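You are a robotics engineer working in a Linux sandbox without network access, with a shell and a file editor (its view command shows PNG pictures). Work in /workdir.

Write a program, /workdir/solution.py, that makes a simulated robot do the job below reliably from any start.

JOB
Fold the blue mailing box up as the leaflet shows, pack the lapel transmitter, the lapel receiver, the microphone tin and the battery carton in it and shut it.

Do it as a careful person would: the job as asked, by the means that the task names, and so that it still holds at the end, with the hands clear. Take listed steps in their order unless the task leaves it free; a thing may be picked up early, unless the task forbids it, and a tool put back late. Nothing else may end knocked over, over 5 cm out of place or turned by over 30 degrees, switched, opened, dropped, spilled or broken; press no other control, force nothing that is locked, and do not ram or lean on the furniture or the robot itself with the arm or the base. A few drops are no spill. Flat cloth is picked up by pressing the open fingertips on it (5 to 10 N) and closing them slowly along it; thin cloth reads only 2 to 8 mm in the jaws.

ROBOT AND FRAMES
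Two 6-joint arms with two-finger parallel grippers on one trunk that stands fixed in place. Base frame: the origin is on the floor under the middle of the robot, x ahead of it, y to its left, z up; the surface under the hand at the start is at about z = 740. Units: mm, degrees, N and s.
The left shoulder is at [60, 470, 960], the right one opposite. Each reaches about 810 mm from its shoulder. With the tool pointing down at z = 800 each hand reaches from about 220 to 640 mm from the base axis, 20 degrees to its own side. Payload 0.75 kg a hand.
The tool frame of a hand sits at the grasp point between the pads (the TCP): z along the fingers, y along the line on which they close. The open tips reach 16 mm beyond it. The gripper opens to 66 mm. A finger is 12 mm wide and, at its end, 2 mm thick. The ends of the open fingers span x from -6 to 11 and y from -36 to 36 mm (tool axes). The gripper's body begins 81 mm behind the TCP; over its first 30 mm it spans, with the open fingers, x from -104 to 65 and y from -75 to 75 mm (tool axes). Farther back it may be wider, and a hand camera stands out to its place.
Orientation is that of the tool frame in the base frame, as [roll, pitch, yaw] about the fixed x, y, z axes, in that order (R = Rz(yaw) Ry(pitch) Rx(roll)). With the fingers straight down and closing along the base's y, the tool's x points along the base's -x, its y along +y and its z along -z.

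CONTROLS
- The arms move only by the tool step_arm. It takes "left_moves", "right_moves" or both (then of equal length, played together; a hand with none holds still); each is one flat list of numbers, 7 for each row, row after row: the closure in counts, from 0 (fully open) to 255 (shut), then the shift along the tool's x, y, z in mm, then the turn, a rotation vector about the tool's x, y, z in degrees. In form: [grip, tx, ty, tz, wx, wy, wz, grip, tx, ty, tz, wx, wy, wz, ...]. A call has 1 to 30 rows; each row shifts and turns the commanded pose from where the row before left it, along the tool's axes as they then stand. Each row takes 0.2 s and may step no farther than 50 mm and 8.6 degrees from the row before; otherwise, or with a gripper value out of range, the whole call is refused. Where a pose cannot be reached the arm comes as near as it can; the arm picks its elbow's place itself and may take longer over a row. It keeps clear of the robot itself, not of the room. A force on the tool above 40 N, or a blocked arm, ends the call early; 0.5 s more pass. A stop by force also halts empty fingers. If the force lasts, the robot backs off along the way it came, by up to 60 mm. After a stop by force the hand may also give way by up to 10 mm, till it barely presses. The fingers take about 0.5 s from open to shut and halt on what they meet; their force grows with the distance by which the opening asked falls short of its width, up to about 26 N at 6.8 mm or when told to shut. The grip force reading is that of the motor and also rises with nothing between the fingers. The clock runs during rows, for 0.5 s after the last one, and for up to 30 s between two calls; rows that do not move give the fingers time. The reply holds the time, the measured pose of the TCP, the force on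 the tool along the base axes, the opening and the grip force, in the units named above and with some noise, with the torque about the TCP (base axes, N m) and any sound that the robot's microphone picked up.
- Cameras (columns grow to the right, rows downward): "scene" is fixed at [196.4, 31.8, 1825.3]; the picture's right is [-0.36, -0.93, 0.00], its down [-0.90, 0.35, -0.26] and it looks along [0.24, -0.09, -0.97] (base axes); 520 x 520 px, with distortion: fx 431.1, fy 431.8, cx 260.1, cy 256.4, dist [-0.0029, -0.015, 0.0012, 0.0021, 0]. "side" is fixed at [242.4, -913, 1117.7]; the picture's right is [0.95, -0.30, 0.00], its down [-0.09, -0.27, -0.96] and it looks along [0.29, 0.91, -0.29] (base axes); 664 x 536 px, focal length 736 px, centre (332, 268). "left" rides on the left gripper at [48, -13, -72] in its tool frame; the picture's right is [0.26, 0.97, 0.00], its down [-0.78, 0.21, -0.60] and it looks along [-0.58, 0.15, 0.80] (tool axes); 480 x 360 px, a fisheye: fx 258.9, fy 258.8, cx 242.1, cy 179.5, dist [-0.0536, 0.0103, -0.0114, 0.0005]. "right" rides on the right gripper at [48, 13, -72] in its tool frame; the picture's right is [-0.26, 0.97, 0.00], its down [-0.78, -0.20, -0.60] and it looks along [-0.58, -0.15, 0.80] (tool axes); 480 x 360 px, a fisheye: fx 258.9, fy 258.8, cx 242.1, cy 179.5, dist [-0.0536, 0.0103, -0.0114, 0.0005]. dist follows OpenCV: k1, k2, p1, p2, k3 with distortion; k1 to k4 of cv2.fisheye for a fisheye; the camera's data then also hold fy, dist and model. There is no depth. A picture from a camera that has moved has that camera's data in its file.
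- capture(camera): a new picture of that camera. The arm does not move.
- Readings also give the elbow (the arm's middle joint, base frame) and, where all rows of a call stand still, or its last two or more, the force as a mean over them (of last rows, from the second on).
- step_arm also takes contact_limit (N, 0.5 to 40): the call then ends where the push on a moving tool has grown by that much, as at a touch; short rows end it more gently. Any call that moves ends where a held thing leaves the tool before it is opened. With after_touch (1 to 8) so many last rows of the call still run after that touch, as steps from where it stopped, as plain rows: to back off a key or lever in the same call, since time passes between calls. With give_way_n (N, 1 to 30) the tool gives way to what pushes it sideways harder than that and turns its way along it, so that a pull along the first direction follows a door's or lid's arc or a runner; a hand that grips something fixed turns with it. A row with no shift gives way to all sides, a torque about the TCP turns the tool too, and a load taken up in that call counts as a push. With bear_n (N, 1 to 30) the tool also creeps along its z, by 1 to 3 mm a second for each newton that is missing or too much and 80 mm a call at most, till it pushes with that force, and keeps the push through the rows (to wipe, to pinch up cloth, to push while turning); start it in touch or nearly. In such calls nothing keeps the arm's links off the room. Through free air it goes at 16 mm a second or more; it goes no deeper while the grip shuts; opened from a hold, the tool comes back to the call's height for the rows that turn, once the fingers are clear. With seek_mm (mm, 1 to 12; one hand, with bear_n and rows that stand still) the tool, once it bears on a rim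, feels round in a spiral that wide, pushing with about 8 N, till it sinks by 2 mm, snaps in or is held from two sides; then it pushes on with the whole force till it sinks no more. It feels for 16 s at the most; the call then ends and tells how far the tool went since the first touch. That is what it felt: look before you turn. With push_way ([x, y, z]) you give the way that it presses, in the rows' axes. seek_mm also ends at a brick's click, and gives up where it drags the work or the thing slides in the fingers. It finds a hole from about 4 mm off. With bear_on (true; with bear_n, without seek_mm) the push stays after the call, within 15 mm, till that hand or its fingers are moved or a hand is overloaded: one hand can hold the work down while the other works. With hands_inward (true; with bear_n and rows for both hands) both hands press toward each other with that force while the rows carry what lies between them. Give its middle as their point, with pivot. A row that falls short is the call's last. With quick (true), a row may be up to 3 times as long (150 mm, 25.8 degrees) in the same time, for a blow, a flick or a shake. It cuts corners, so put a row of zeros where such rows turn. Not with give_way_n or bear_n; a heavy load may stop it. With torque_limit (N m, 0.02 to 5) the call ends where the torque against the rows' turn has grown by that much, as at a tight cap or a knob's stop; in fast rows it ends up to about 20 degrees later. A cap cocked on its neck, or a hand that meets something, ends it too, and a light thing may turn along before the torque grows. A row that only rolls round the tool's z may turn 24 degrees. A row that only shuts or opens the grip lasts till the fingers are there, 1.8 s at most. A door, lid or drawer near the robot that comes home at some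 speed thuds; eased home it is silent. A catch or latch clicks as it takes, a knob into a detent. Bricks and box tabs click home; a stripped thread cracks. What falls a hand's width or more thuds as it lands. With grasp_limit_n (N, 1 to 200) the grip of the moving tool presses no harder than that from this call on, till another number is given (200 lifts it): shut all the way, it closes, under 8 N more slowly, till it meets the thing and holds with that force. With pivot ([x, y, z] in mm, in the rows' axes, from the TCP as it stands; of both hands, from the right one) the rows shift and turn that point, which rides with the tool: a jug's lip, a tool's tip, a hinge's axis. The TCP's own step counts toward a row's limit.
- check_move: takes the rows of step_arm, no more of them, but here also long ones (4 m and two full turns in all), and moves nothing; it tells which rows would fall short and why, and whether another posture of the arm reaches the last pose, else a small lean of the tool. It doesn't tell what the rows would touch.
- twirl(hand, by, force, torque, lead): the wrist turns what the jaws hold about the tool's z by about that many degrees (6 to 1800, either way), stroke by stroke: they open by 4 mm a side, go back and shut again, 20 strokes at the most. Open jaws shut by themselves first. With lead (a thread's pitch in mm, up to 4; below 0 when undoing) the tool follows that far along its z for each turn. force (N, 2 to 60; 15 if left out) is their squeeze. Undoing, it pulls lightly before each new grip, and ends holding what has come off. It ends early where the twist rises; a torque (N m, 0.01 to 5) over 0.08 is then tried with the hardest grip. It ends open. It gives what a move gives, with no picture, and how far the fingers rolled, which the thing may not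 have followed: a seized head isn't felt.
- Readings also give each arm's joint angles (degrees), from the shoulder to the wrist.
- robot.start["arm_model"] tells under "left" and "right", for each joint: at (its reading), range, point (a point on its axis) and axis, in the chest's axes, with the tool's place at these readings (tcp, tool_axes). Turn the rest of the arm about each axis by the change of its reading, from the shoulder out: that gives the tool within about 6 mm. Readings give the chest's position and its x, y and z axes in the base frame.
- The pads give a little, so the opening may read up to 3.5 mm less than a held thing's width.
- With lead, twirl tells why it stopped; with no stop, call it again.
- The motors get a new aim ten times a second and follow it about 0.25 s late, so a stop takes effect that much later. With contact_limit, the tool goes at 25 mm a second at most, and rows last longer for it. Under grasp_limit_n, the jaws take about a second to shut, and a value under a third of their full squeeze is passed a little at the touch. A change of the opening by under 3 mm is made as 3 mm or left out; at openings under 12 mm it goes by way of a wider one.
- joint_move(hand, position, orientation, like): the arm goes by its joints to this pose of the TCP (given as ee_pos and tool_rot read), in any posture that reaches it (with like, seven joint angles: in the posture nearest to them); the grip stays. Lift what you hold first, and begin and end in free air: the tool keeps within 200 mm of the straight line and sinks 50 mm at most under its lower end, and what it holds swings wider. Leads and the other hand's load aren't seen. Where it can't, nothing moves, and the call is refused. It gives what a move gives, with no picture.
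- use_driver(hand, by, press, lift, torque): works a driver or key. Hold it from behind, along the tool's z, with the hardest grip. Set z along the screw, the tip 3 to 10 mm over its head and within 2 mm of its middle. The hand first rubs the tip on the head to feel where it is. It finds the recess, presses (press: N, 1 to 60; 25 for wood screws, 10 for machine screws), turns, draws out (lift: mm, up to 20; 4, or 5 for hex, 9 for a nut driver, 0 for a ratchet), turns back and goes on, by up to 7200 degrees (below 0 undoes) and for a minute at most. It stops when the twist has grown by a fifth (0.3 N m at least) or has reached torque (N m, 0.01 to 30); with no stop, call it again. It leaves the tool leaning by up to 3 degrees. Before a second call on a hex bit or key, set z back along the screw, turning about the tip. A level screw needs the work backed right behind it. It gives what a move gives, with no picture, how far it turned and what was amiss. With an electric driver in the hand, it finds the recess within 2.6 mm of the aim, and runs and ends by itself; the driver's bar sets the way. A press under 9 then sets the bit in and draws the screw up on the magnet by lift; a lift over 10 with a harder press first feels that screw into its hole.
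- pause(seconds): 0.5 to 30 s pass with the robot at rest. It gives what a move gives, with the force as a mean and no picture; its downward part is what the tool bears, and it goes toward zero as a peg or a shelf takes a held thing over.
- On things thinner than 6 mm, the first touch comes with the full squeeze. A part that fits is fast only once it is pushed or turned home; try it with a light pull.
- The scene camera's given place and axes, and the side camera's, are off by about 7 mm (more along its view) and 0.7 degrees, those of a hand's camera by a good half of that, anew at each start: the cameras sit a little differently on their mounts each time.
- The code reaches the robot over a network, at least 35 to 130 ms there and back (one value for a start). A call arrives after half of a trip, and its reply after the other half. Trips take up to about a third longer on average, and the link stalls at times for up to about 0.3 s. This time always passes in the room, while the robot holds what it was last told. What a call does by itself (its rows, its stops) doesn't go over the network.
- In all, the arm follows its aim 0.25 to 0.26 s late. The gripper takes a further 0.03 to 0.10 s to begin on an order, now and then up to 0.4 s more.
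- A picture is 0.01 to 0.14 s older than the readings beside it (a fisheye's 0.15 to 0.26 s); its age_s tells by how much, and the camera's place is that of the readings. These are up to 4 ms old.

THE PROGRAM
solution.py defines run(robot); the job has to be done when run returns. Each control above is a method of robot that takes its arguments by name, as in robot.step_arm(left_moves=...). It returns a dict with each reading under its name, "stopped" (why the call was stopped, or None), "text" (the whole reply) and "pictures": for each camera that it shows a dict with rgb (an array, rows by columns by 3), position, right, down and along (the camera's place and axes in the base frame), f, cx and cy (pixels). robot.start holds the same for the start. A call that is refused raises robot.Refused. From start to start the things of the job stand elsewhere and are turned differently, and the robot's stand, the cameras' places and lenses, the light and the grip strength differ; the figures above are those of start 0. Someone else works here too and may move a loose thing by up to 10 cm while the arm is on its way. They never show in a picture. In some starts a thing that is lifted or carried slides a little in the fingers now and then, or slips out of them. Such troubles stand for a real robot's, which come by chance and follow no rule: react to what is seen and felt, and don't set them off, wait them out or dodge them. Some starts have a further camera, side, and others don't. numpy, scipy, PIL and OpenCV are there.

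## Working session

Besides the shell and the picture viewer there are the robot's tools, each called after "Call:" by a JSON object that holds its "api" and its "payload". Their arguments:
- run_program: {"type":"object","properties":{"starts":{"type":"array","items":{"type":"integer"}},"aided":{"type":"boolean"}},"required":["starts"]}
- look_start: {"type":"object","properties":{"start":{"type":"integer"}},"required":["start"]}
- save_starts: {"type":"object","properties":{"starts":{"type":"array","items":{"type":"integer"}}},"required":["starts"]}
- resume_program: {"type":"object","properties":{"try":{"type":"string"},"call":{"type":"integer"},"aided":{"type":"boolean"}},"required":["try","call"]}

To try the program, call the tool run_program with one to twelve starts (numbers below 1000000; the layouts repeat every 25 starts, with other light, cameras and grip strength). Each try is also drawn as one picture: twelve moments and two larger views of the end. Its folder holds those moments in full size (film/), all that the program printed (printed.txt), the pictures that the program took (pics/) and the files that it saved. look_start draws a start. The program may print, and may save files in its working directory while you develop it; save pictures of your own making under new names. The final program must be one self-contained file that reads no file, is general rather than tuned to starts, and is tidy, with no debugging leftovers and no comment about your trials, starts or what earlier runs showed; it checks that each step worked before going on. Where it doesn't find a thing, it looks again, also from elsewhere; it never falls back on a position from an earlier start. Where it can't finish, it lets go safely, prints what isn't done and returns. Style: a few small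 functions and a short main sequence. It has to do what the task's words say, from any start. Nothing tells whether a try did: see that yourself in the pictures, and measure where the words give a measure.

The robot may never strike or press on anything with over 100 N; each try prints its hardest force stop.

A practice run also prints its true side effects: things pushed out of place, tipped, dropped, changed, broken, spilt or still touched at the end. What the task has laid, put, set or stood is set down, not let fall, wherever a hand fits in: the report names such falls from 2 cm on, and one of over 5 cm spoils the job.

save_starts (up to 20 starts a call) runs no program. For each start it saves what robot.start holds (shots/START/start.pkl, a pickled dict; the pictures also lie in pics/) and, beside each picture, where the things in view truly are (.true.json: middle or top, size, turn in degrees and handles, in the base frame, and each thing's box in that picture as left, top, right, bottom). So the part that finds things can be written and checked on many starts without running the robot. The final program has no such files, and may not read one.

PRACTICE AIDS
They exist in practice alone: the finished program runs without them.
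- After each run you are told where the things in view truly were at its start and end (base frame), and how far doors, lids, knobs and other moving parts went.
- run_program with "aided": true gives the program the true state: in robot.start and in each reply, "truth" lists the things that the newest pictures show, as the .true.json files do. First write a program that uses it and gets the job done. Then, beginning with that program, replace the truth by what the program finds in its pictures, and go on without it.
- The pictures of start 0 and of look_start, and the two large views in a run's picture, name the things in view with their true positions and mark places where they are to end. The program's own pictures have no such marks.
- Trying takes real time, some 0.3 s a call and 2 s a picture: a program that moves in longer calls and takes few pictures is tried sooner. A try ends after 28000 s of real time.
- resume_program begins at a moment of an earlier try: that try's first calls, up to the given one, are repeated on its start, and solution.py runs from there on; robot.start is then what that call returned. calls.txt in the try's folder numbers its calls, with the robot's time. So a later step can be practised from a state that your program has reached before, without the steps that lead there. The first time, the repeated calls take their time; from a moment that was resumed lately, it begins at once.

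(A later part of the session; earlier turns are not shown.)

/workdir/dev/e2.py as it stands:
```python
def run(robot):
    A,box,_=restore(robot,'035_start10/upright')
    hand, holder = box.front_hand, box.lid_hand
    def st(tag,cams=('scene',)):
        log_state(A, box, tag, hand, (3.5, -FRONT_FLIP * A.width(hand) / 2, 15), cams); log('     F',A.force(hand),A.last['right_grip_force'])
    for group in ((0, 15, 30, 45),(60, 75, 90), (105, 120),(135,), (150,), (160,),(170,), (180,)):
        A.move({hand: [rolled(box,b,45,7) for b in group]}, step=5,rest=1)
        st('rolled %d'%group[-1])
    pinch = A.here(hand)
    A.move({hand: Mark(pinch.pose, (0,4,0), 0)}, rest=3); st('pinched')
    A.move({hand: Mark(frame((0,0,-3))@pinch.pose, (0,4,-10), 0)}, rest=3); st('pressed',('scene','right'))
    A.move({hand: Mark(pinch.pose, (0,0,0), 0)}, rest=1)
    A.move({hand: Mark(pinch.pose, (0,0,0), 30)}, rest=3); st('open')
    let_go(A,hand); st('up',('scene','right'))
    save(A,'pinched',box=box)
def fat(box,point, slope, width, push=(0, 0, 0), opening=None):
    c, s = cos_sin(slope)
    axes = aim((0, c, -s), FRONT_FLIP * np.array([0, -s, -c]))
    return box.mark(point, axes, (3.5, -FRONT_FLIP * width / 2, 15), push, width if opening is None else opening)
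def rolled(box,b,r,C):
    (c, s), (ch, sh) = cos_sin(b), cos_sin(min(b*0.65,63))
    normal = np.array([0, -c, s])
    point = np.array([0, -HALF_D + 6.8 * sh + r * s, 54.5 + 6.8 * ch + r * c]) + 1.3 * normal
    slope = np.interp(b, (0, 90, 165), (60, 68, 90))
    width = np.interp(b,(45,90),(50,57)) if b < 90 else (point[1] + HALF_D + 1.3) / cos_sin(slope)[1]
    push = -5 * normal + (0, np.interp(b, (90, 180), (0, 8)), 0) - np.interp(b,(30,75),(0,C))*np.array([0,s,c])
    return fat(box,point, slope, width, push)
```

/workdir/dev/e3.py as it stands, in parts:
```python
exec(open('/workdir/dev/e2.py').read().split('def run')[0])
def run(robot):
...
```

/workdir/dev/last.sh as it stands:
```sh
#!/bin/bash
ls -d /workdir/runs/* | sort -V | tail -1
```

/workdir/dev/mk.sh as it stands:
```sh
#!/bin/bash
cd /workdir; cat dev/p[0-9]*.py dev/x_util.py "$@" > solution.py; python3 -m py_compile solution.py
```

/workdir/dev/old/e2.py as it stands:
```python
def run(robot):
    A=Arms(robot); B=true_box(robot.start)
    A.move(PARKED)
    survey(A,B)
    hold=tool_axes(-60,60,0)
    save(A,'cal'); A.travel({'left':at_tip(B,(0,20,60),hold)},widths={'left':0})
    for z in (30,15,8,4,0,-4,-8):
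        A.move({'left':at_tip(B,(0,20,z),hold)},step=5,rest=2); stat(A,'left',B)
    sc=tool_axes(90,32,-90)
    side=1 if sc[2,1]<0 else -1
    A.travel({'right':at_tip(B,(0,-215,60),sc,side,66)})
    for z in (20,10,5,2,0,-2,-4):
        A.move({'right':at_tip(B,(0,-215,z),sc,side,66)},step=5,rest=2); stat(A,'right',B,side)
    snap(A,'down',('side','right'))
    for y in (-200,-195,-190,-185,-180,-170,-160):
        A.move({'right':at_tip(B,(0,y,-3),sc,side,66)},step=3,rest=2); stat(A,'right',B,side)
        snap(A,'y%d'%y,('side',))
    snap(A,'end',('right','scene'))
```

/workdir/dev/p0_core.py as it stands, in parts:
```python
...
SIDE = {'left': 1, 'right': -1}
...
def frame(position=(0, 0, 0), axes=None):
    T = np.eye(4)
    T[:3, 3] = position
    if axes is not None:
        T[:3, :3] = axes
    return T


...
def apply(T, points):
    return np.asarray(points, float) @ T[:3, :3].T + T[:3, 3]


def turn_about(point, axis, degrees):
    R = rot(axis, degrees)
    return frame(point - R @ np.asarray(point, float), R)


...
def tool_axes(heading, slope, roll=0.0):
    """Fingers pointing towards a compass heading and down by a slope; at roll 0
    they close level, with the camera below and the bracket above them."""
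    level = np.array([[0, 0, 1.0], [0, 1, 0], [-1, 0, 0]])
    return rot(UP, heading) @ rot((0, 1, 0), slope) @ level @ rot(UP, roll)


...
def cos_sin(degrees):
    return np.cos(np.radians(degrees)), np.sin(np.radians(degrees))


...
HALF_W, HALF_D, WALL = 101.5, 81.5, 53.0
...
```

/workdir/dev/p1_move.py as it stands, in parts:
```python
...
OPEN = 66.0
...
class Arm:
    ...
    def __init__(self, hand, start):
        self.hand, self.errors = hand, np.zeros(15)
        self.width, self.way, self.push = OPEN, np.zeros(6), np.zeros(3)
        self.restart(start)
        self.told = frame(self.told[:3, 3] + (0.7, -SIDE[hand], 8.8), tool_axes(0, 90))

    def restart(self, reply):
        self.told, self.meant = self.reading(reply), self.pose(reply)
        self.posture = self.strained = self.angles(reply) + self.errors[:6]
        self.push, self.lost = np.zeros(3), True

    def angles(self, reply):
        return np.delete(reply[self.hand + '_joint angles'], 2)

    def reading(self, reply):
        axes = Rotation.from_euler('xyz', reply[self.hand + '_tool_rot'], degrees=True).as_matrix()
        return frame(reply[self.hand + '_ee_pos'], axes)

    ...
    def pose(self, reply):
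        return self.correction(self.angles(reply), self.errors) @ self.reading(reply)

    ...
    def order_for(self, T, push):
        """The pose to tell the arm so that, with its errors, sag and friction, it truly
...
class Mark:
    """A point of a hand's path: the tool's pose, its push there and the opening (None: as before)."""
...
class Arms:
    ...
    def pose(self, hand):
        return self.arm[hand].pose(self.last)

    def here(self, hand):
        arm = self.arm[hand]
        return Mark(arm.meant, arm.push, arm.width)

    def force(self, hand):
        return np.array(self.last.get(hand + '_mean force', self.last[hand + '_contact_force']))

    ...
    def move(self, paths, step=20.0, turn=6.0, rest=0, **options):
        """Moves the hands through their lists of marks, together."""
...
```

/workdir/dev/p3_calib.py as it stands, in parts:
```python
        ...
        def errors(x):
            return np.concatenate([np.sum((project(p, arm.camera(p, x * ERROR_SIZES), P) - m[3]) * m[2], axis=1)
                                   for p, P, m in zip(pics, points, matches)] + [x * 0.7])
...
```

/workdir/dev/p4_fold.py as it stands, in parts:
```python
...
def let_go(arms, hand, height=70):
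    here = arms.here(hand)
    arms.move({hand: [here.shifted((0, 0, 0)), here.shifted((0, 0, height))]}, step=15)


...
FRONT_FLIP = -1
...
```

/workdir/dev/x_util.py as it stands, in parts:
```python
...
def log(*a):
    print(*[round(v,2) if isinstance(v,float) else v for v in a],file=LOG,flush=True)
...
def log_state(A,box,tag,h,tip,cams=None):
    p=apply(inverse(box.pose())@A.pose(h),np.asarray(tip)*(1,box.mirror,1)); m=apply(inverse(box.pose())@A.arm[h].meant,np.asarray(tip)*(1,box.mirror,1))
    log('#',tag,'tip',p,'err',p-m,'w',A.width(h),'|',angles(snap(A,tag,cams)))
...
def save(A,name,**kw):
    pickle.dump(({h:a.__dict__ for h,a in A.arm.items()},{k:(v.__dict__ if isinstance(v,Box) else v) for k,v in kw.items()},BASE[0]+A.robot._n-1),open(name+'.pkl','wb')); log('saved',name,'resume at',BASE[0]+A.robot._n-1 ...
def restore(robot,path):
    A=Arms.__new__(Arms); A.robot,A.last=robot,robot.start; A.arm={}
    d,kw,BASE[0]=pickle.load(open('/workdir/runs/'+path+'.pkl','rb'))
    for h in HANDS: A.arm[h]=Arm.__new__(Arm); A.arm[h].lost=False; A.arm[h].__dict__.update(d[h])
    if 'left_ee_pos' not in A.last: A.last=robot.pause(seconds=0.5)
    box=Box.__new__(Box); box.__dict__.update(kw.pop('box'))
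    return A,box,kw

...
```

Call:
{"api": "resume_program", "payload": {"try": "035_start10", "call": 143, "aided": true}}

```text
start 10: the program ran to its end; ended at 341 s after 27 calls; force stops 0; side effects: none; picture: runs/036_start10/film.png
truly, at the start (base frame, mm): blue mailing box middle [388.0, -31.0, 741.0], turned 1.0 degrees; lapel transmitter middle [514.0, -312.0, 750.0], turned -90.0 degrees; blue mailing box inside top [388.0, -30.0, 743.0], turned 1.0 degrees; lapel receiver middle [383.0, -343.0, 750.0], turned -22.0 degrees; microphone tin middle [565.0, 422.0, 749.0], turned -160.0 degrees; battery carton middle [548.0, 304.0, 748.0], turned 34.0 degrees; blue mailing box front wall middle [389.0, -140.0, 741.0], turned to -0.0 degrees (shut 90.0, open 0.0); blue mailing box left lid wing middle [268.0, 182.0, 741.0], turned to 0.0 degrees (shut 90.0, open 0.0); blue mailing box lid middle [385.0, 180.0, 741.0], turned to 0.0 degrees (shut 90.0, open 0.0); blue mailing box back wall middle [387.0, 77.0, 741.0], turned to -0.0 degrees (shut 90.0, open 0.0); blue mailing box wall top middle [390.0, -170.0, 741.0], turned to -0.0 degrees (shut 90.0, open 0.0); blue mailing box left back ear middle [259.0, 74.0, 741.0], turned to 0.0 degrees (shut 90.0, open 0.0); blue mailing box left front ear middle [261.0, -141.0, 741.0], turned to -0.0 degrees (shut 90.0, open 0.0); blue mailing box inner wall middle [390.0, -199.0, 741.0], turned to -0.0 degrees (shut 90.0, open 0.0); blue mailing box left side middle [260.0, -33.0, 741.0], turned to 0.0 degrees (shut 90.0, open 0.0); blue mailing box lid flap middle [384.0, 278.0, 741.0], turned to 0.0 degrees (shut 90.0, open 0.0)
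truly, at the end (base frame, mm): blue mailing box middle [434.0, -87.0, 741.0], turned -2.0 degrees; lapel transmitter middle [514.0, -312.0, 750.0], turned -90.0 degrees; blue mailing box inside top [434.0, -86.0, 743.0], turned -2.0 degrees; lapel receiver middle [383.0, -343.0, 750.0], turned -22.0 degrees; microphone tin middle [565.0, 422.0, 749.0], turned -160.0 degrees; battery carton middle [548.0, 304.0, 748.0], turned 34.0 degrees; blue mailing box inner wall middle [430.0, -180.0, 805.0], turned to 35.6 degrees (shut 90.0, open 0.0); blue mailing box back wall middle [438.0, 21.0, 741.0], turned to 0.0 degrees (shut 90.0, open 0.0); blue mailing box wall top middle [430.0, -202.0, 786.0], turned to 56.0 degrees (shut 90.0, open 0.0); blue mailing box left back ear middle [364.0, -6.0, 768.0], turned to 89.7 degrees (shut 90.0, open 0.0); blue mailing box front wall middle [430.0, -186.0, 762.0], turned to 50.3 degrees (shut 90.0, open 0.0); blue mailing box right front ear middle [504.0, -169.0, 769.0], turned to 88.5 degrees (shut 90.0, open 0.0); blue mailing box left side middle [332.0, -83.0, 768.0], turned to 90.1 degrees (shut 90.0, open 0.0); blue mailing box left front ear middle [359.0, -163.0, 768.0], turned to 89.2 degrees (shut 90.0, open 0.0); blue mailing box right side middle [536.0, -91.0, 768.0], turned to 88.3 degrees (shut 90.0, open 0.0); blue mailing box right back ear middle [549.0, 15.0, 768.0], turned to -17.4 degrees (shut 90.0, open 0.0)
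truly, parts that move: blue mailing box front wall turns from 90 (shut) to 0 (open) degrees: -0 at the start, -0 to 90.7 on the way, 50.3 at the end; blue mailing box left lid wing turns from 90 (shut) to 0 (open) degrees: 0 at the start, 0 to 0.2 on the way, 0.2 at the end; blue mailing box lid turns from 90 (shut) to 0 (open) degrees: 0 at the start, -0.1 to 0 on the way, -0.1 at the end; blue mailing box back wall turns from 90 (shut) to 0 (open) degrees: -0 at the start, -0 to 1.7 on the way, 0 at the end; blue mailing box wall top turns from 90 (shut) to 0 (open) degrees: -0 at the start, -0 to 97.3 on the way, 56 at the end; blue mailing box left back ear turns from 90 (shut) to 0 (open) degrees: 0 at the start, 0 to 90.3 on the way, 89.7 at the end; blue mailing box left front ear turns from 90 (shut) to 0 (open) degrees: -0 at the start, -0 to 95.8 on the way, 89.2 at the end; blue mailing box inner wall turns from 90 (shut) to 0 (open) degrees: -0 at the start, -0 to 64.5 on the way, 35.6 at the end
```

```bash
cd /workdir; R=$(dev/last.sh); echo $R; cat $R/log.txt | sed 's/LBear=90 //; s/RBear=-17 //'
```

```text
/workdir/runs/036_start10
# rolled 45 tip [  0.7 -46.2  92.4] err [ 0.7  0.5 -1.1] w 51.4 | [432.0, -86.0] -2.0 Fw=91 inw=14 LFear=96 Lside=86 RFear=93 Rside=83 wtop=33
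     F [-6.2 -5.2  6.1] 0.3
# rolled 90 tip [  0.6 -38.7  52.9] err [ 0.6 -7.6 -6.3] w 55.4 | [432.0, -86.0] -2.0 Fw=85 inw=16 LFear=90 Lside=88 RFear=90 Rside=88 wtop=86
     F [-6.8 -4.1  5.9] 1.7
# rolled 120 tip [  3.1 -39.3  37.8] err [ 3.1 -3.7  1.6] w 48.6 | [432.0, -86.0] -2.0 Fw=86 inw=33 LFear=89 Lside=90 RFear=89 Rside=90 wtop=88
     F [-5.5 -3.5  5.8] 0.9
!! call 150 {'stopped in row 3 (right hand)': 'the held thing left the tool; the commanded pose is now the measured one'}
# rolled 135 tip [  3.4 -43.2  30.7] err [0. 0. 0.] w 41.9 | [432.0, -86.0] -2.0 Fw=88 inw=39 LFear=90 Lside=90 RFear=90 Rside=90 wtop=93
     F [2.7 2.2 0.4] 0.5
!! call 152 {'stopped in row 4 (right hand)': 'the held thing left the tool; the commanded pose is now the measured one'}
# rolled 150 tip [  6.7 -54.   32.5] err [0. 0. 0.] w 25.4 | [435.0, -83.0] -1.0 Fw=88 inw=51 LFear=90 Lside=90 RFear=90 Rside=90 wtop=97
     F [ 1.6  0.5 -0.7] 6.5
# rolled 160 tip [  8.  -54.5  33.4] err [ 8.   4.  17.7] w 24.6 | [437.0, -83.0] -1.0 tilt 1 Fw=89 inw=50 LFear=90 Lside=90 RFear=90 Rside=90 wtop=97
     F [-6.5 -5.6  1.5] 4.3
# rolled 170 tip [  7.4 -57.   33.1] err [ 7.4  8.6 19.6] w 17.9 | [437.0, -79.0] -2.0 tilt 1 Fw=89 inw=62 LFear=90 Lside=90 RFear=90 Rside=90 wtop=97
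     F [-6.2 -6.9  2.9] 7.3
# rolled 180 tip [  6.  -57.   36.5] err [ 6.  13.  23.9] w 17.0 | [436.0, -79.0] -2.0 tilt 2 Bw=2 Fw=89 inw=64 LFear=90 Lside=90 RFear=90 Rside=90 wtop=96
     F [ 9.8  7.6 -5.3] 22.9
# pinched tip [  4.7 -57.9  31.8] err [ 4.7 12.1 19.3] w 17.0 | [435.0, -79.0] -2.0 Fw=89 inw=64 LFear=90 Lside=90 RFear=90 Rside=90 wtop=96
     F [ 0.7 -0.6  9.5] 23.0
# pressed tip [  4.9 -57.7  31.6] err [ 4.9 12.3 22.1] w 17.0 | [435.0, -79.0] -2.0 Fw=89 inw=64 LFear=90 Lside=90 RFear=90 Rside=90 wtop=96
     F [-4.1 -5.5 23.7] 23.1
# open tip [  6.  -54.3  32.6] err [ 6.   9.1 20. ] w 30.2 | [435.0, -86.0] -2.0 Fw=88 inw=53 LFear=90 Lside=90 RFear=90 Rside=90 wtop=91
     F [0.7 2.1 0.2] 0.7
# up tip [  3.6 -62.2  93.2] err [ 3.6  1.2 10.6] w 30.2 | [434.0, -87.0] -2.0 Fw=50 inw=36 LFear=89 Lside=90 RFear=88 Rside=88 wtop=56
     F [-0.7  0.4 -4.6] 0.2
saved pinched resume at 170
```

```bash
cd /workdir; python3 - <<'E'
s=open('dev/e2.py').read()
a=s.index('def rolled')
s=s[:a]+'''def rolled(box,b,r,C):
    (c, s), (ch, sh) = cos_sin(b), cos_sin(min(b*0.7,65))
    normal = np.array([0, -c, s]); r=np.interp(b,(50,170),(46,38))
    point = np.array([0, -HALF_D + 6.8 * sh + r * s, 54.5 + 6.8 * ch + r * c]) + 1.3 * normal
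    slope = np.interp(b, (0, 50, 90, 165), (55, 50, 68, 90))
    width = np.interp(b,(0,55),(50,58)) if b < 55 else (point[1] + HALF_D + 1.3) / cos_sin(slope)[1]
    push = (0, np.interp(b, (0,50,70,150,180), (6,6,9,8,5)), -5*s)
    return fat(box,point, slope, width, push)
'''
s=s.replace("((0, 15, 30, 45),(60, 75, 90), (105, 120),(135,), (150,), (160,),(170,), (180,))","((0, 15, 30, 45),(60,), (75, 90), (105, 120),(135,), (150,), (160,),(170,), (180,))")
open('dev/e2.py','w').write(s)
s=open('dev/p1_move.py').read()
s=s.replace("""        self.told, self.meant = self.reading(reply), self.pose(reply)
        self.posture = self.strained = self.angles(reply) + self.errors[:6]
        self.push, self.lost = np.zeros(3), True
""","""        self.posture = self.strained = self.angles(reply) + self.errors[:6]
        self.way, self.lost = np.zeros(6), True
        self.told = self.order_for(self.pose(reply), np.zeros(3))
""")
s=s.replace("""        self.width, self.way, self.push = OPEN, np.zeros(6), np.zeros(3)
        self.restart(start)
        self.told = frame(self.told[:3, 3] + (0.7, -SIDE[hand], 8.8), tool_axes(0, 90))
""","""        self.width = OPEN
        self.restart(start)
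""")
open('dev/p1_move.py','w').write(s)
E
dev/mk.sh dev/e2.py
```

```text
(no output)
```

Call:
{"api": "resume_program", "payload": {"try": "035_start10", "call": 143, "aided": true}}

```text
start 10: the program ran to its end; ended at 341 s after 29 calls; force stops 1, the hardest at 40 N; side effects: lapel box inner is still touched; picture: runs/037_start10/film.png
truly, at the start (base frame, mm): blue mailing box middle [388.0, -31.0, 741.0], turned 1.0 degrees; lapel transmitter middle [514.0, -312.0, 750.0], turned -90.0 degrees; blue mailing box inside top [388.0, -30.0, 743.0], turned 1.0 degrees; lapel receiver middle [383.0, -343.0, 750.0], turned -22.0 degrees; microphone tin middle [565.0, 422.0, 749.0], turned -160.0 degrees; battery carton middle [548.0, 304.0, 748.0], turned 34.0 degrees; blue mailing box front wall middle [389.0, -140.0, 741.0], turned to -0.0 degrees (shut 90.0, open 0.0); blue mailing box left lid wing middle [268.0, 182.0, 741.0], turned to 0.0 degrees (shut 90.0, open 0.0); blue mailing box lid middle [385.0, 180.0, 741.0], turned to 0.0 degrees (shut 90.0, open 0.0); blue mailing box back wall middle [387.0, 77.0, 741.0], turned to -0.0 degrees (shut 90.0, open 0.0); blue mailing box wall top middle [390.0, -170.0, 741.0], turned to -0.0 degrees (shut 90.0, open 0.0); blue mailing box left back ear middle [259.0, 74.0, 741.0], turned to 0.0 degrees (shut 90.0, open 0.0); blue mailing box left front ear middle [261.0, -141.0, 741.0], turned to -0.0 degrees (shut 90.0, open 0.0); blue mailing box inner wall middle [390.0, -199.0, 741.0], turned to -0.0 degrees (shut 90.0, open 0.0); blue mailing box left side middle [260.0, -33.0, 741.0], turned to 0.0 degrees (shut 90.0, open 0.0); blue mailing box lid flap middle [384.0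, 278.0, 741.0], turned to 0.0 degrees (shut 90.0, open 0.0)
truly, at the end (base frame, mm): blue mailing box middle [437.0, -74.0, 742.0], turned -2.0 degrees; lapel transmitter middle [514.0, -312.0, 750.0], turned -90.0 degrees; blue mailing box inside top [438.0, -73.0, 743.0], turned -2.0 degrees; lapel receiver middle [383.0, -343.0, 750.0], turned -22.0 degrees; microphone tin middle [565.0, 422.0, 749.0], turned -160.0 degrees; battery carton middle [548.0, 304.0, 748.0], turned 34.0 degrees; blue mailing box inner wall middle [434.0, -150.0, 825.0], turned to 0.9 degrees (shut 90.0, open 0.0); blue mailing box wall top middle [434.0, -161.0, 797.0], turned to 27.7 degrees (shut 90.0, open 0.0); blue mailing box front wall middle [434.0, -159.0, 768.0], turned to 83.0 degrees (shut 90.0, open 0.0); blue mailing box back wall middle [442.0, 34.0, 742.0], turned to -0.0 degrees (shut 90.0, open 0.0); blue mailing box left back ear middle [349.0, 7.0, 780.0], turned to 90.3 degrees (shut 90.0, open 0.0); blue mailing box right front ear middle [526.0, -154.0, 780.0], turned to 93.7 degrees (shut 90.0, open 0.0); blue mailing box left front ear middle [343.0, -147.0, 780.0], turned to 93.3 degrees (shut 90.0, open 0.0); blue mailing box left side middle [321.0, -70.0, 764.0], turned to 56.4 degrees (shut 90.0, open 0.0); blue mailing box right side middle [554.0, -79.0, 764.0], turned to 56.5 degrees (shut 90.0, open 0.0); blue mailing box right back ear middle [560.0, 28.0, 762.0], turned to -6.4 degrees (shut 90.0, open 0.0)
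truly, parts that move: blue mailing box front wall turns from 90 (shut) to 0 (open) degrees: -0 at the start, -0 to 130.6 on the way, 83 at the end; blue mailing box left lid wing turns from 90 (shut) to 0 (open) degrees: 0 at the start, 0 to 0 on the way, 0 at the end; blue mailing box lid turns from 90 (shut) to 0 (open) degrees: 0 at the start, 0 to 0 on the way, 0 at the end; blue mailing box back wall turns from 90 (shut) to 0 (open) degrees: -0 at the start, -0 to 0.3 on the way, -0 at the end; blue mailing box wall top turns from 90 (shut) to 0 (open) degrees: -0 at the start, -0 to 52.1 on the way, 27.7 at the end; blue mailing box left back ear turns from 90 (shut) to 0 (open) degrees: 0 at the start, 0 to 90.3 on the way, 90.3 at the end; blue mailing box left front ear turns from 90 (shut) to 0 (open) degrees: -0 at the start, -0 to 159 on the way, 93.3 at the end; blue mailing box inner wall turns from 90 (shut) to 0 (open) degrees: -0 at the start, -0 to 13.5 on the way, 0.9 at the end
```

```bash
cd /workdir; R=$(dev/last.sh); echo $R; cat $R/log.txt | sed 's/LBear=90 //; s/RBear=-17 //'
```

```text
/workdir/runs/037_start10
# rolled 45 tip [ -0.  -42.4  94.4] err [-0.   4.   0.7] w 56.3 | [432.0, -86.0] -2.0 Fw=91 inw=14 LFear=97 Lside=86 RFear=94 Rside=83 wtop=33
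     F [-1.4 -3.2  4.5] 0.0
# rolled 60 tip [  0.3 -35.7  87.8] err [0.3 2.9 4.6] w 54.1 | [432.0, -86.0] -2.0 Fw=91 inw=13 LFear=111 Lside=86 RFear=101 Rside=83 wtop=42
     F [-7.3 -9.  10. ] 0.2
# rolled 90 tip [  0.2 -18.6  77.8] err [ 0.2 12.7 18.6] w 56.3 | [432.0, -86.0] -2.0 Fw=102 inw=11 LFear=147 Lside=73 RFear=153 Rside=74 wtop=45
     F [ -8.7 -10.   21. ] 0.1
!! call 150 {'stopped in row 5 (right hand)': 'the force on the tool passed its limit at 40 N (the readings are from after the stop); the comm
# rolled 120 tip [  1.  -22.9  67.4] err [0. 0. 0.] w 45.9 | [434.0, -85.0] -2.0 Fw=104 inw=11 LFear=149 Lside=70 RBear=-13 RFear=150 Rside=70 wtop=52
     F [1.6 0.8 3.2] 2.7
# rolled 135 tip [  3.5 -21.1  60.8] err [ 3.5 24.4 31. ] w 38.2 | [435.0, -84.0] -2.0 Fw=112 inw=9 LFear=154 Lside=59 RBear=-7 RFear=155 Rside=60 wtop=50
     F [-10.5  -8.4  29.5] 0.3
# rolled 150 tip [  3.3 -22.7  52.7] err [ 3.3 32.2 28.7] w 27.7 | [435.0, -84.0] -2.0 Fw=122 inw=6 LFear=159 Lside=46 RBear=-4 RFear=159 Rside=46 wtop=46
     F [-4.5 -0.6 21.3] 0.1
# rolled 160 tip [  3.4 -27.6  50.2] err [ 3.4 33.6 28.7] w 21.4 | [435.0, -84.0] -2.0 Fw=123 inw=7 LFear=157 Lside=43 RBear=-4 RFear=158 Rside=43 wtop=48
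     F [-3.7 -0.9 21.6] 0.1
# rolled 170 tip [  3.4 -32.   48.5] err [ 3.4 35.1 28.3] w 16.0 | [435.0, -84.0] -2.0 Fw=125 inw=6 LFear=154 Lside=40 RBear=-3 RFear=155 Rside=40 wtop=49
     F [-3.3  0.8 19.9] 1.1
# rolled 180 tip [  2.8 -42.8  47.9] err [ 2.8 30.4 28.5] w 10.4 | [434.0, -90.0] -2.0 Fw=125 inw=5 LFear=152 Lside=38 RBear=-3 RFear=153 Rside=38 wtop=51
     F [ 6.1  9.9 12.7] 5.6
# pinched tip [  3.  -48.8  47.8] err [ 3.  29.6 28.4] w 0.0 | [435.0, -92.0] -2.0 Fw=126 LFear=152 Lside=38 RBear=-3 RFear=152 Rside=38 wtop=44
     F [ 0.7  6.8 15.1] 16.4
# pressed tip [  3.2 -46.5  44.9] err [ 3.2 31.9 28.5] w 0.0 | [435.0, -92.0] -2.0 Fw=130 LFear=151 Lside=34 RBear=-3 RFear=151 Rside=34 wtop=52
     F [-6.8  1.3 33.3] 16.1
# open tip [ 10.  -48.6  45.3] err [10.  14.6 25.9] w 30.4 | [442.0, -95.0] -2.0 Fw=131 LFear=147 Lside=30 RBear=-2 RFear=147 Rside=30 wtop=44
     F [-1.6  2.5 14.2] 1.3
# up tip [  2.5 -66.7  86. ] err [ 2.5 -3.3 -3.4] w 30.1 | [437.0, -74.0] -2.0 Fw=83 LFear=93 Lside=56 RBear=-6 RFear=94 Rside=56 wtop=28
     F [-0.4  0.  -5.5] 0.0
saved pinched resume at 172
```

```bash
cd /workdir; cat > dev/e2.py <<'E'
def run(robot):
    A,box,_=restore(robot,'035_start10/pinched')
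    hand, holder = box.front_hand, box.lid_hand
    def st(tag,cams=('scene',)):
        log_state(A, box, tag, hand, (3.5, -FRONT_FLIP * A.width(hand) / 2, 15), cams); log('     F',A.force(hand),A.last['right_grip_force'])
    B=box.pose(); P=A.pose(hand); held=A.here(holder); W=lambda v:B[:3,:3]@np.array(v,float)
    pivot=apply(B,(0,-81.5,1.3))
    A.move({hand: Mark(P, W((0,0,2)), 0)}, rest=2); st('neutral')
    A.move({hand: Mark(turn_about(pivot,B[:3,0],4)@P, W((0,0,2)), 0)}, rest=2); st('lean4')
    A.move({hand: Mark(turn_about(pivot,B[:3,0],8)@P, W((0,0,2)), 0)}, rest=2); st('lean8')
    A.move({hand: Mark(turn_about(pivot,B[:3,0],8)@P, W((0,-10,2)), 0),holder:Mark(held.pose,held.push+W((0,7,0)))}, rest=2); st('pull')
    P=frame(W((0,-4,0)))@P
    A.move({hand: Mark(P, W((0,0,0)), 0),holder:held}, rest=2); st('upright')
    A.move({hand: Mark(P, W((0,0,-10)), 0)}, rest=3); st('pressed',('scene','right'))
    A.move({hand: Mark(P, (0,0,0), 0)}, rest=1)
    A.move({hand: Mark(P, (0,0,0), 30)}, rest=3); st('open')
    let_go(A,hand); st('up',('scene','right'))
    save(A,'pinched',box=box)
E
dev/mk.sh dev/e2.py
```

```text
(no output)
```

Call:
{"api": "resume_program", "payload": {"try": "035_start10", "call": 165, "aided": true}}

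```text
start 10: the program ran to its end; ended at 346 s after 19 calls; force stops 0; side effects: lapel box is still touched; picture: runs/038_start10/film.png
truly, at the start (base frame, mm): blue mailing box middle [388.0, -31.0, 741.0], turned 1.0 degrees; lapel transmitter middle [514.0, -312.0, 750.0], turned -90.0 degrees; blue mailing box inside top [388.0, -30.0, 743.0], turned 1.0 degrees; lapel receiver middle [383.0, -343.0, 750.0], turned -22.0 degrees; microphone tin middle [565.0, 422.0, 749.0], turned -160.0 degrees; battery carton middle [548.0, 304.0, 748.0], turned 34.0 degrees; blue mailing box front wall middle [389.0, -140.0, 741.0], turned to -0.0 degrees (shut 90.0, open 0.0); blue mailing box left lid wing middle [268.0, 182.0, 741.0], turned to 0.0 degrees (shut 90.0, open 0.0); blue mailing box lid middle [385.0, 180.0, 741.0], turned to 0.0 degrees (shut 90.0, open 0.0); blue mailing box back wall middle [387.0, 77.0, 741.0], turned to -0.0 degrees (shut 90.0, open 0.0); blue mailing box wall top middle [390.0, -170.0, 741.0], turned to -0.0 degrees (shut 90.0, open 0.0); blue mailing box left back ear middle [259.0, 74.0, 741.0], turned to 0.0 degrees (shut 90.0, open 0.0); blue mailing box left front ear middle [261.0, -141.0, 741.0], turned to -0.0 degrees (shut 90.0, open 0.0); blue mailing box inner wall middle [390.0, -199.0, 741.0], turned to -0.0 degrees (shut 90.0, open 0.0); blue mailing box left side middle [260.0, -33.0, 741.0], turned to 0.0 degrees (shut 90.0, open 0.0); blue mailing box lid flap middle [384.0, 278.0, 741.0], turned to 0.0 degrees (shut 90.0, open 0.0)
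truly, at the end (base frame, mm): blue mailing box middle [433.0, -86.0, 741.0], turned -2.0 degrees; lapel transmitter middle [514.0, -312.0, 750.0], turned -90.0 degrees; blue mailing box inside top [433.0, -85.0, 743.0], turned -2.0 degrees; lapel receiver middle [383.0, -343.0, 750.0], turned -22.0 degrees; microphone tin middle [565.0, 422.0, 749.0], turned -160.0 degrees; battery carton middle [548.0, 304.0, 748.0], turned 34.0 degrees; blue mailing box wall top middle [431.0, -165.0, 795.0], turned to 78.0 degrees (shut 90.0, open 0.0); blue mailing box back wall middle [436.0, 22.0, 742.0], turned to 0.3 degrees (shut 90.0, open 0.0); blue mailing box inner wall middle [431.0, -161.0, 770.0], turned to 101.1 degrees (shut 90.0, open 0.0); blue mailing box front wall middle [430.0, -168.0, 768.0], turned to 89.6 degrees (shut 90.0, open 0.0); blue mailing box left back ear middle [363.0, -6.0, 768.0], turned to 90.2 degrees (shut 90.0, open 0.0); blue mailing box right front ear middle [503.0, -167.0, 768.0], turned to 89.6 degrees (shut 90.0, open 0.0); blue mailing box left front ear middle [358.0, -163.0, 768.0], turned to 89.6 degrees (shut 90.0, open 0.0); blue mailing box left side middle [331.0, -84.0, 768.0], turned to 89.4 degrees (shut 90.0, open 0.0); blue mailing box right side middle [535.0, -89.0, 768.0], turned to 89.1 degrees (shut 90.0, open 0.0); blue mailing box right back ear middle [546.0, 17.0, 768.0], turned to -17.4 degrees (shut 90.0, open 0.0)
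truly, parts that move: blue mailing box front wall turns from 90 (shut) to 0 (open) degrees: -0 at the start, -0 to 91.1 on the way, 89.6 at the end; blue mailing box left lid wing turns from 90 (shut) to 0 (open) degrees: 0 at the start, 0 to 0 on the way, 0 at the end; blue mailing box lid turns from 90 (shut) to 0 (open) degrees: 0 at the start, 0 to 0 on the way, 0 at the end; blue mailing box back wall turns from 90 (shut) to 0 (open) degrees: -0 at the start, -0 to 0.3 on the way, 0.3 at the end; blue mailing box wall top turns from 90 (shut) to 0 (open) degrees: -0 at the start, -0 to 92.1 on the way, 78 at the end; blue mailing box left back ear turns from 90 (shut) to 0 (open) degrees: 0 at the start, 0 to 90.2 on the way, 90.2 at the end; blue mailing box left front ear turns from 90 (shut) to 0 (open) degrees: -0 at the start, -0 to 101.9 on the way, 89.6 at the end; blue mailing box inner wall turns from 90 (shut) to 0 (open) degrees: -0 at the start, -0 to 109.8 on the way, 101.1 at the end
```

```bash
cd /workdir; R=$(dev/last.sh); echo $R; cat $R/log.txt | sed 's/LBear=90 //; s/RBear=-17 //'
```

```text
/workdir/runs/038_start10
# neutral tip [  1.4 -65.2  12.5] err [ 0.3 -0.3  0.1] w 16.2 | [432.0, -86.0] -2.0 Fw=89 inw=96 LFear=90 Lside=89 RFear=90 Rside=89 wtop=75
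     F [ 5.5  3.7 -8.1] 14.2
# lean4 tip [  1.5 -72.1  13.4] err [ 0.3 -2.9  0.2] w 9.0 | [433.0, -86.0] -2.0 Fw=90 inw=110 LFear=90 Lside=89 RFear=90 Rside=89 wtop=70
     F [ 7.3  6.  -6.8] 16.4
# lean8 tip [  1.3 -71.1  14.2] err [ 0.2 -1.7  0.1] w 10.4 | [433.0, -86.0] -2.0 Fw=90 inw=110 LFear=90 Lside=89 RFear=90 Rside=89 wtop=70
     F [ 9.6  7.9 -7. ] 19.6
# pull tip [  1.2 -71.3  14.1] err [ 0.1 -2.  -0. ] w 10.6 | [433.0, -86.0] -2.0 Fw=90 inw=109 LFear=90 Lside=89 RFear=90 Rside=89 wtop=70
     F [2.  9.2 2.6] 19.9
# upright tip [  1.5 -72.9  13. ] err [ 0.3 -0.2  0.7] w 8.6 | [433.0, -86.0] -2.0 Fw=90 inw=103 LFear=90 Lside=89 RFear=90 Rside=89 wtop=78
     F [-6.9 -6.8  2.6] 15.3
# pressed tip [  1.6 -72.9  12.8] err [ 0.4 -0.2  0.5] w 8.6 | [433.0, -86.0] -2.0 Fw=90 inw=102 LFear=90 Lside=89 RFear=90 Rside=89 wtop=78
     F [ 3.   1.6 14.5] 15.8
# open tip [  3.6 -59.7  15.2] err [2.5 2.5 2.8] w 29.6 | [433.0, -86.0] -2.0 Fw=90 inw=101 LFear=90 Lside=89 RFear=90 Rside=89 wtop=78
     F [ 5.5  4.3 -4.6] 0.1
# up tip [  1.7 -61.1  81.4] err [ 0.6  1.  -1. ] w 29.6 | [433.0, -86.0] -2.0 Fw=90 inw=101 LFear=90 Lside=89 RFear=90 Rside=89 wtop=78
     F [ 0.7 -0.5 -4.6] 0.1
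saved pinched resume at 184
```

```bash
cd /workdir; ls; ls dev; wc -l dev/p*.py dev/x_util.py; cat dev/p0_core.py
```

```text
__pycache__
dev
pics
runs
shots
solution.py
start0
base0.py
c1.py
cam0.py
e1.py
e2.py
e3.py
last.sh
mk.sh
mont.py
old
p0_core.py
p1_move.py
p2_see.py
p3_calib.py
p4_fold.py
t_ba.py
t_ba2.py
t_calib.py
t_check.py
t_outline.py
t_sysid.py
t_sysid2.py
t_top.py
x_util.py
  249 dev/p0_core.py
  195 dev/p1_move.py
   90 dev/p2_see.py
   47 dev/p3_calib.py
  241 dev/p4_fold.py
   51 dev/x_util.py
  873 total
import numpy as np
import cv2
from scipy.optimize import least_squares
from scipy.spatial.transform import Rotation

TABLE = 740.0
HANDS = ('left', 'right')
SIDE = {'left': 1, 'right': -1}
UP = np.array([0.0, 0.0, 1.0])


# ---------------------------------------------------------------- geometry

def unit(v):
    v = np.asarray(v, float)
    return v / np.linalg.norm(v)


def rot(axis, degrees):
    return Rotation.from_rotvec(unit(axis) * np.radians(degrees)).as_matrix()


def frame(position=(0, 0, 0), axes=None):
    T = np.eye(4)
    T[:3, 3] = position
    if axes is not None:
        T[:3, :3] = axes
    return T


def inverse(T):
    return frame(-T[:3, :3].T @ T[:3, 3], T[:3, :3].T)


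def apply(T, points):
    return np.asarray(points, float) @ T[:3, :3].T + T[:3, 3]


def turn_about(point, axis, degrees):
    R = rot(axis, degrees)
    return frame(point - R @ np.asarray(point, float), R)


def twist(v):
    """The frame of a shift (mm) and a rotation vector (degrees)."""
    return frame(v[:3], Rotation.from_rotvec(np.radians(v[3:6])).as_matrix())


def untwist(T):
    return np.r_[T[:3, 3], np.degrees(Rotation.from_matrix(T[:3, :3]).as_rotvec())]


def blend(A, B, share):
    return A @ twist(untwist(inverse(A) @ B) * share)


def flat_pose(x, y, yaw):
    return frame((x, y, TABLE), rot(UP, yaw))


def yaw_of(T):
    return np.degrees(np.arctan2(T[1, 0], T[0, 0]))


def wrap(degrees):
    return (degrees + 180) % 360 - 180


def tool_axes(heading, slope, roll=0.0):
    """Fingers pointing towards a compass heading and down by a slope; at roll 0
    they close level, with the camera below and the bracket above them."""
    level = np.array([[0, 0, 1.0], [0, 1, 0], [-1, 0, 0]])
    return rot(UP, heading) @ rot((0, 1, 0), slope) @ level @ rot(UP, roll)


def aim(along, closing):
    """Tool axes with the fingers along one direction, closing as nearly as can be along another."""
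    z = unit(along)
    y = unit(closing - z * np.dot(closing, z))
    return np.c_[np.cross(y, z), y, z]


def cos_sin(degrees):
    return np.cos(np.radians(degrees)), np.sin(np.radians(degrees))


# ---------------------------------------------------------------- cameras

def camera_pose(pic):
    u, _, vt = np.linalg.svd(np.array([pic['right'], pic['down'], pic['along']], float).T)
    return frame(pic['position'], u @ vt)


def project(pic, camera, points):
    c = apply(inverse(camera), points)
    d = pic.get('dist')
    if pic.get('model') == 'fisheye':
        r = np.hypot(c[..., 0], c[..., 1]) + 1e-9
        t = np.minimum(np.arctan2(r, c[..., 2]), 1.35)
        q = t * t
        s = t * (1 + q * (d[0] + q * (d[1] + q * (d[2] + q * d[3])))) / r
        x, y = c[..., 0] * s, c[..., 1] * s
    else:
        z = np.maximum(c[..., 2], 1.0)
        x, y = c[..., 0] / z, c[..., 1] / z
        if d is not None:
            q = np.minimum(x * x + y * y, 1.5)
            k = 1 + q * (d[0] + q * (d[1] + q * d[4]))
            x, y = (x * k + 2 * d[2] * x * y + d[3] * (q + 2 * x * x),
                    y * k + d[2] * (q + 2 * y * y) + 2 * d[3] * x * y)
    return np.stack([pic['f'] * x + pic['cx'], pic.get('fy', pic['f']) * y + pic['cy']], -1)


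def rays(pic, camera, pixels):
    K = np.array([[pic['f'], 0, pic['cx']], [0, pic.get('fy', pic['f']), pic['cy']], [0, 0, 1.0]])
    px = np.asarray(pixels, float).reshape(-1, 1, 2)
    d = np.array(pic.get('dist', np.zeros(5)), float)
    undo = cv2.fisheye.undistortPoints if pic.get('model') == 'fisheye' else cv2.undistortPoints
    xy = undo(px, K, d).reshape(-1, 2)
    v = np.c_[xy, np.ones(len(xy))] @ camera[:3, :3].T
    return v / np.linalg.norm(v, axis=1, keepdims=True)


def on_plane(pic, camera, pixels, z):
    v = rays(pic, camera, pixels)
    return camera[:3, 3] + v * ((z - camera[2, 3]) / v[:, 2:3])


# ---------------------------------------------------------------- kinematics

LIMITS = np.array([[-175, 175], [-104, 70], [2, 178], [-175, 175], [-105, 126], [-175, 175]], float)
UPPER_ARM, FOREARM, WRIST_TO_TCP = np.hypot(300, 60), 300.0, 199.7
ELBOW_SET = np.degrees(np.arctan2(60, 300))


def links(hand, q):
    """Frames of the six joints and of the tool, at these joint readings."""
    s = SIDE[hand]
    steps = (((60, 470 * s, 960), UP, -s * q[0]), ((0, 0, 0), (0, 1, 0), q[1]),
             ((60, 0, 300), (0, 1, 0), q[2] - 90), ((200, 0, 0), (1, 0, 0), -s * q[3]),
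             ((100, 0, 0), (0, 1, 0), q[4]), ((WRIST_TO_TCP, 0, 0), (1, 0, 0), -s * q[5]))
    T, out = np.eye(4), []
    for shift, axis, angle in steps:
        T = T @ frame(shift, rot(axis, angle))
        out.append(T)
    return out + [T @ frame(axes=tool_axes(0, 0))]


def joints_for(hand, T, near=None):
    """Joint angles (elbow up; the wrist as near as can be to a posture) for a tool pose,
    and the reach to spare in mm."""
    s = SIDE[hand]
    w = T[:3, 3] - WRIST_TO_TCP * T[:3, 2] - (60, 470 * s, 960)
    heading, out, span = np.degrees(np.arctan2(w[1], w[0])), np.hypot(w[0], w[1]), np.linalg.norm(w)
    spare = UPPER_ARM + FOREARM - span
    at_shoulder = np.degrees(np.arccos(np.clip((UPPER_ARM**2 + span**2 - FOREARM**2) / (2 * UPPER_ARM * span), -1, 1)))
    at_elbow = np.degrees(np.arccos(np.clip((UPPER_ARM**2 + FOREARM**2 - span**2) / (2 * UPPER_ARM * FOREARM), -1, 1)))
    lean = 90 - np.degrees(np.arctan2(w[2], out)) - at_shoulder - ELBOW_SET
    bend = 180 - at_elbow + ELBOW_SET
    M = (rot(UP, heading) @ rot((0, 1, 0), lean + bend - 90)).T @ T[:3, :3] @ tool_axes(0, 0).T
    pitch = np.degrees(np.arccos(np.clip(M[0, 0], -1, 1)))
    roll = np.degrees(np.arctan2(M[1, 0], -M[2, 0]))
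    spin = np.degrees(np.arctan2(M[0, 1], M[0, 2]))
    if abs(wrap(-s * roll - (0 if near is None else near[3]))) > (120 if near is None else 90):
        roll, pitch, spin = wrap(roll + 180), -pitch, wrap(spin + 180)
    return np.array([-s * heading, lean, bend, -s * roll, pitch, -s * spin]), spare


def block(x, y, z, spacing=12.0):
    """Points on the surface of a block with these spans."""
    axes = [np.linspace(a, b, max(2, int(abs(b - a) / spacing) + 2)) for a, b in (x, y, z)]
    grid = np.stack(np.meshgrid(*axes, indexing='ij'), -1).reshape(-1, 3)
    return grid[np.any((grid == grid.min(0)) | (grid == grid.max(0)), axis=1)]


FINGER_PROFILE = np.array([[15, -1, 8, 1.2], [0, -6, 11, 7], [-25, -12, 15, 16], [-42, -15, 21, 23],
                           [-50, -16, 24, 26], [-81, -18, 23, 26]], float)


def finger_points():
    """The surface of the finger on the +y side, shut: its section at each z is given by FINGER_PROFILE."""
    points = []
    for z in np.r_[15:-50:-4, -50:-82:-8]:
        x0, x1, thick = (np.interp(-z, -FINGER_PROFILE[:, 0], FINGER_PROFILE[:, k]) for k in (1, 2, 3))
        points.append(block((x0, x1), (0, thick), (z, z), 7.0))
    return np.unique(np.concatenate(points), axis=0)


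FINGER = finger_points()
BODY = np.concatenate([block((-22, 24), (-68, 68), (-81, -97)), block((-30, 24), (-32, 32), (-97, -200), 18),
                       block((36, 62), (-24, 24), (-62, -90)), block((-104, -30), (-23, 23), (-84, -135), 15)])


def hand_points(width):
    return np.concatenate([FINGER + (0, width / 2, 0), (FINGER + (0, width / 2, 0)) * (1, -1, 1), BODY])


def arm_balls(hand, q):
    """Centres of balls (some 35 mm in radius) that fill the forearm and the wrist."""
    frames = links(hand, q)
    return np.concatenate([np.linspace(frames[2][:3, 3], frames[4][:3, 3], 8), [apply(frames[5], (-150, 0, 0))]])


# ---------------------------------------------------------------- the box

CARD = 2.6
HALF_W, HALF_D, WALL = 101.5, 81.5, 53.0


def rectangle(x0, x1, y0, y1):
    return [(x0, y0), (x1, y0), (x1, y1), (x0, y1)]


def symmetric(half):
    return half + [(-x, y) for x, y in reversed(half)]


def blank_panels():
    """Each panel: its parent, a point and the axis of its crease, and its outline on the flat blank.
    The box's x runs along the front wall and its y towards the lid."""
    panels = {
        'base': (None, None, None, rectangle(-HALF_W, HALF_W, -HALF_D, HALF_D)),
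        'front': ('base', (0, -81.5), (-1, 0), rectangle(-100.5, 100.5, -134.7, -81.5)),
        'rim': ('front', (0, -134.7), (-1, 0), rectangle(-98.5, 98.5, -141.5, -134.7)),
        'inner': ('rim', (0, -141.5), (-1, 0), symmetric(
            [(98, -141.5), (95, -192.6), (73, -192.6), (72, -195.5), (40, -195.5), (39, -192.6)])),
        'back': ('base', (0, 81.5), (1, 0), rectangle(-100.5, 100.5, 81.5, 134.5)),
        'lid': ('back', (0, 134.5), (1, 0), rectangle(-96, 96, 134.5, 287.5)),
        'flap': ('lid', (0, 287.5), (1, 0), symmetric([(92, 287.5), (80, 332)]))}
    wing = [(96, 138.5), (110, 146.5), (122, 159), (141, 190.5), (141, 263), (96, 280)]
    ear = [(103.5, 78.5), (152.7, 78.5), (152.7, 119), (142.5, 137.5), (103.5, 137.5)]
    for s, mark in ((1, '+'), (-1, '-')):
        panels['side' + mark] = ('base', (s * HALF_W, 0), (0, -s), rectangle(s * HALF_W, s * 154.5, -78.5, 78.5))
        panels['wing' + mark] = ('lid', (s * 96, 0), (0, -s), [(s * x, y) for x, y in wing])
        for e, end in ((1, 'back'), (-1, 'front')):
            panels[end + ' ear' + mark] = ('side' + mark, (0, e * 78.5), (e, 0), [(s * x, e * y) for x, y in ear])
    return panels


PANELS = blank_panels()


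def panel_frames(folds):
    """Where each panel of the blank gets to with the creases folded by these angles."""
    out = {}
    for name, (parent, point, axis, _) in PANELS.items():
        out[name] = np.eye(4) if parent is None else out[parent] @ turn_about(
            np.r_[point, CARD / 2], np.r_[axis, 0], folds.get(name, 0.0))
    return out
```

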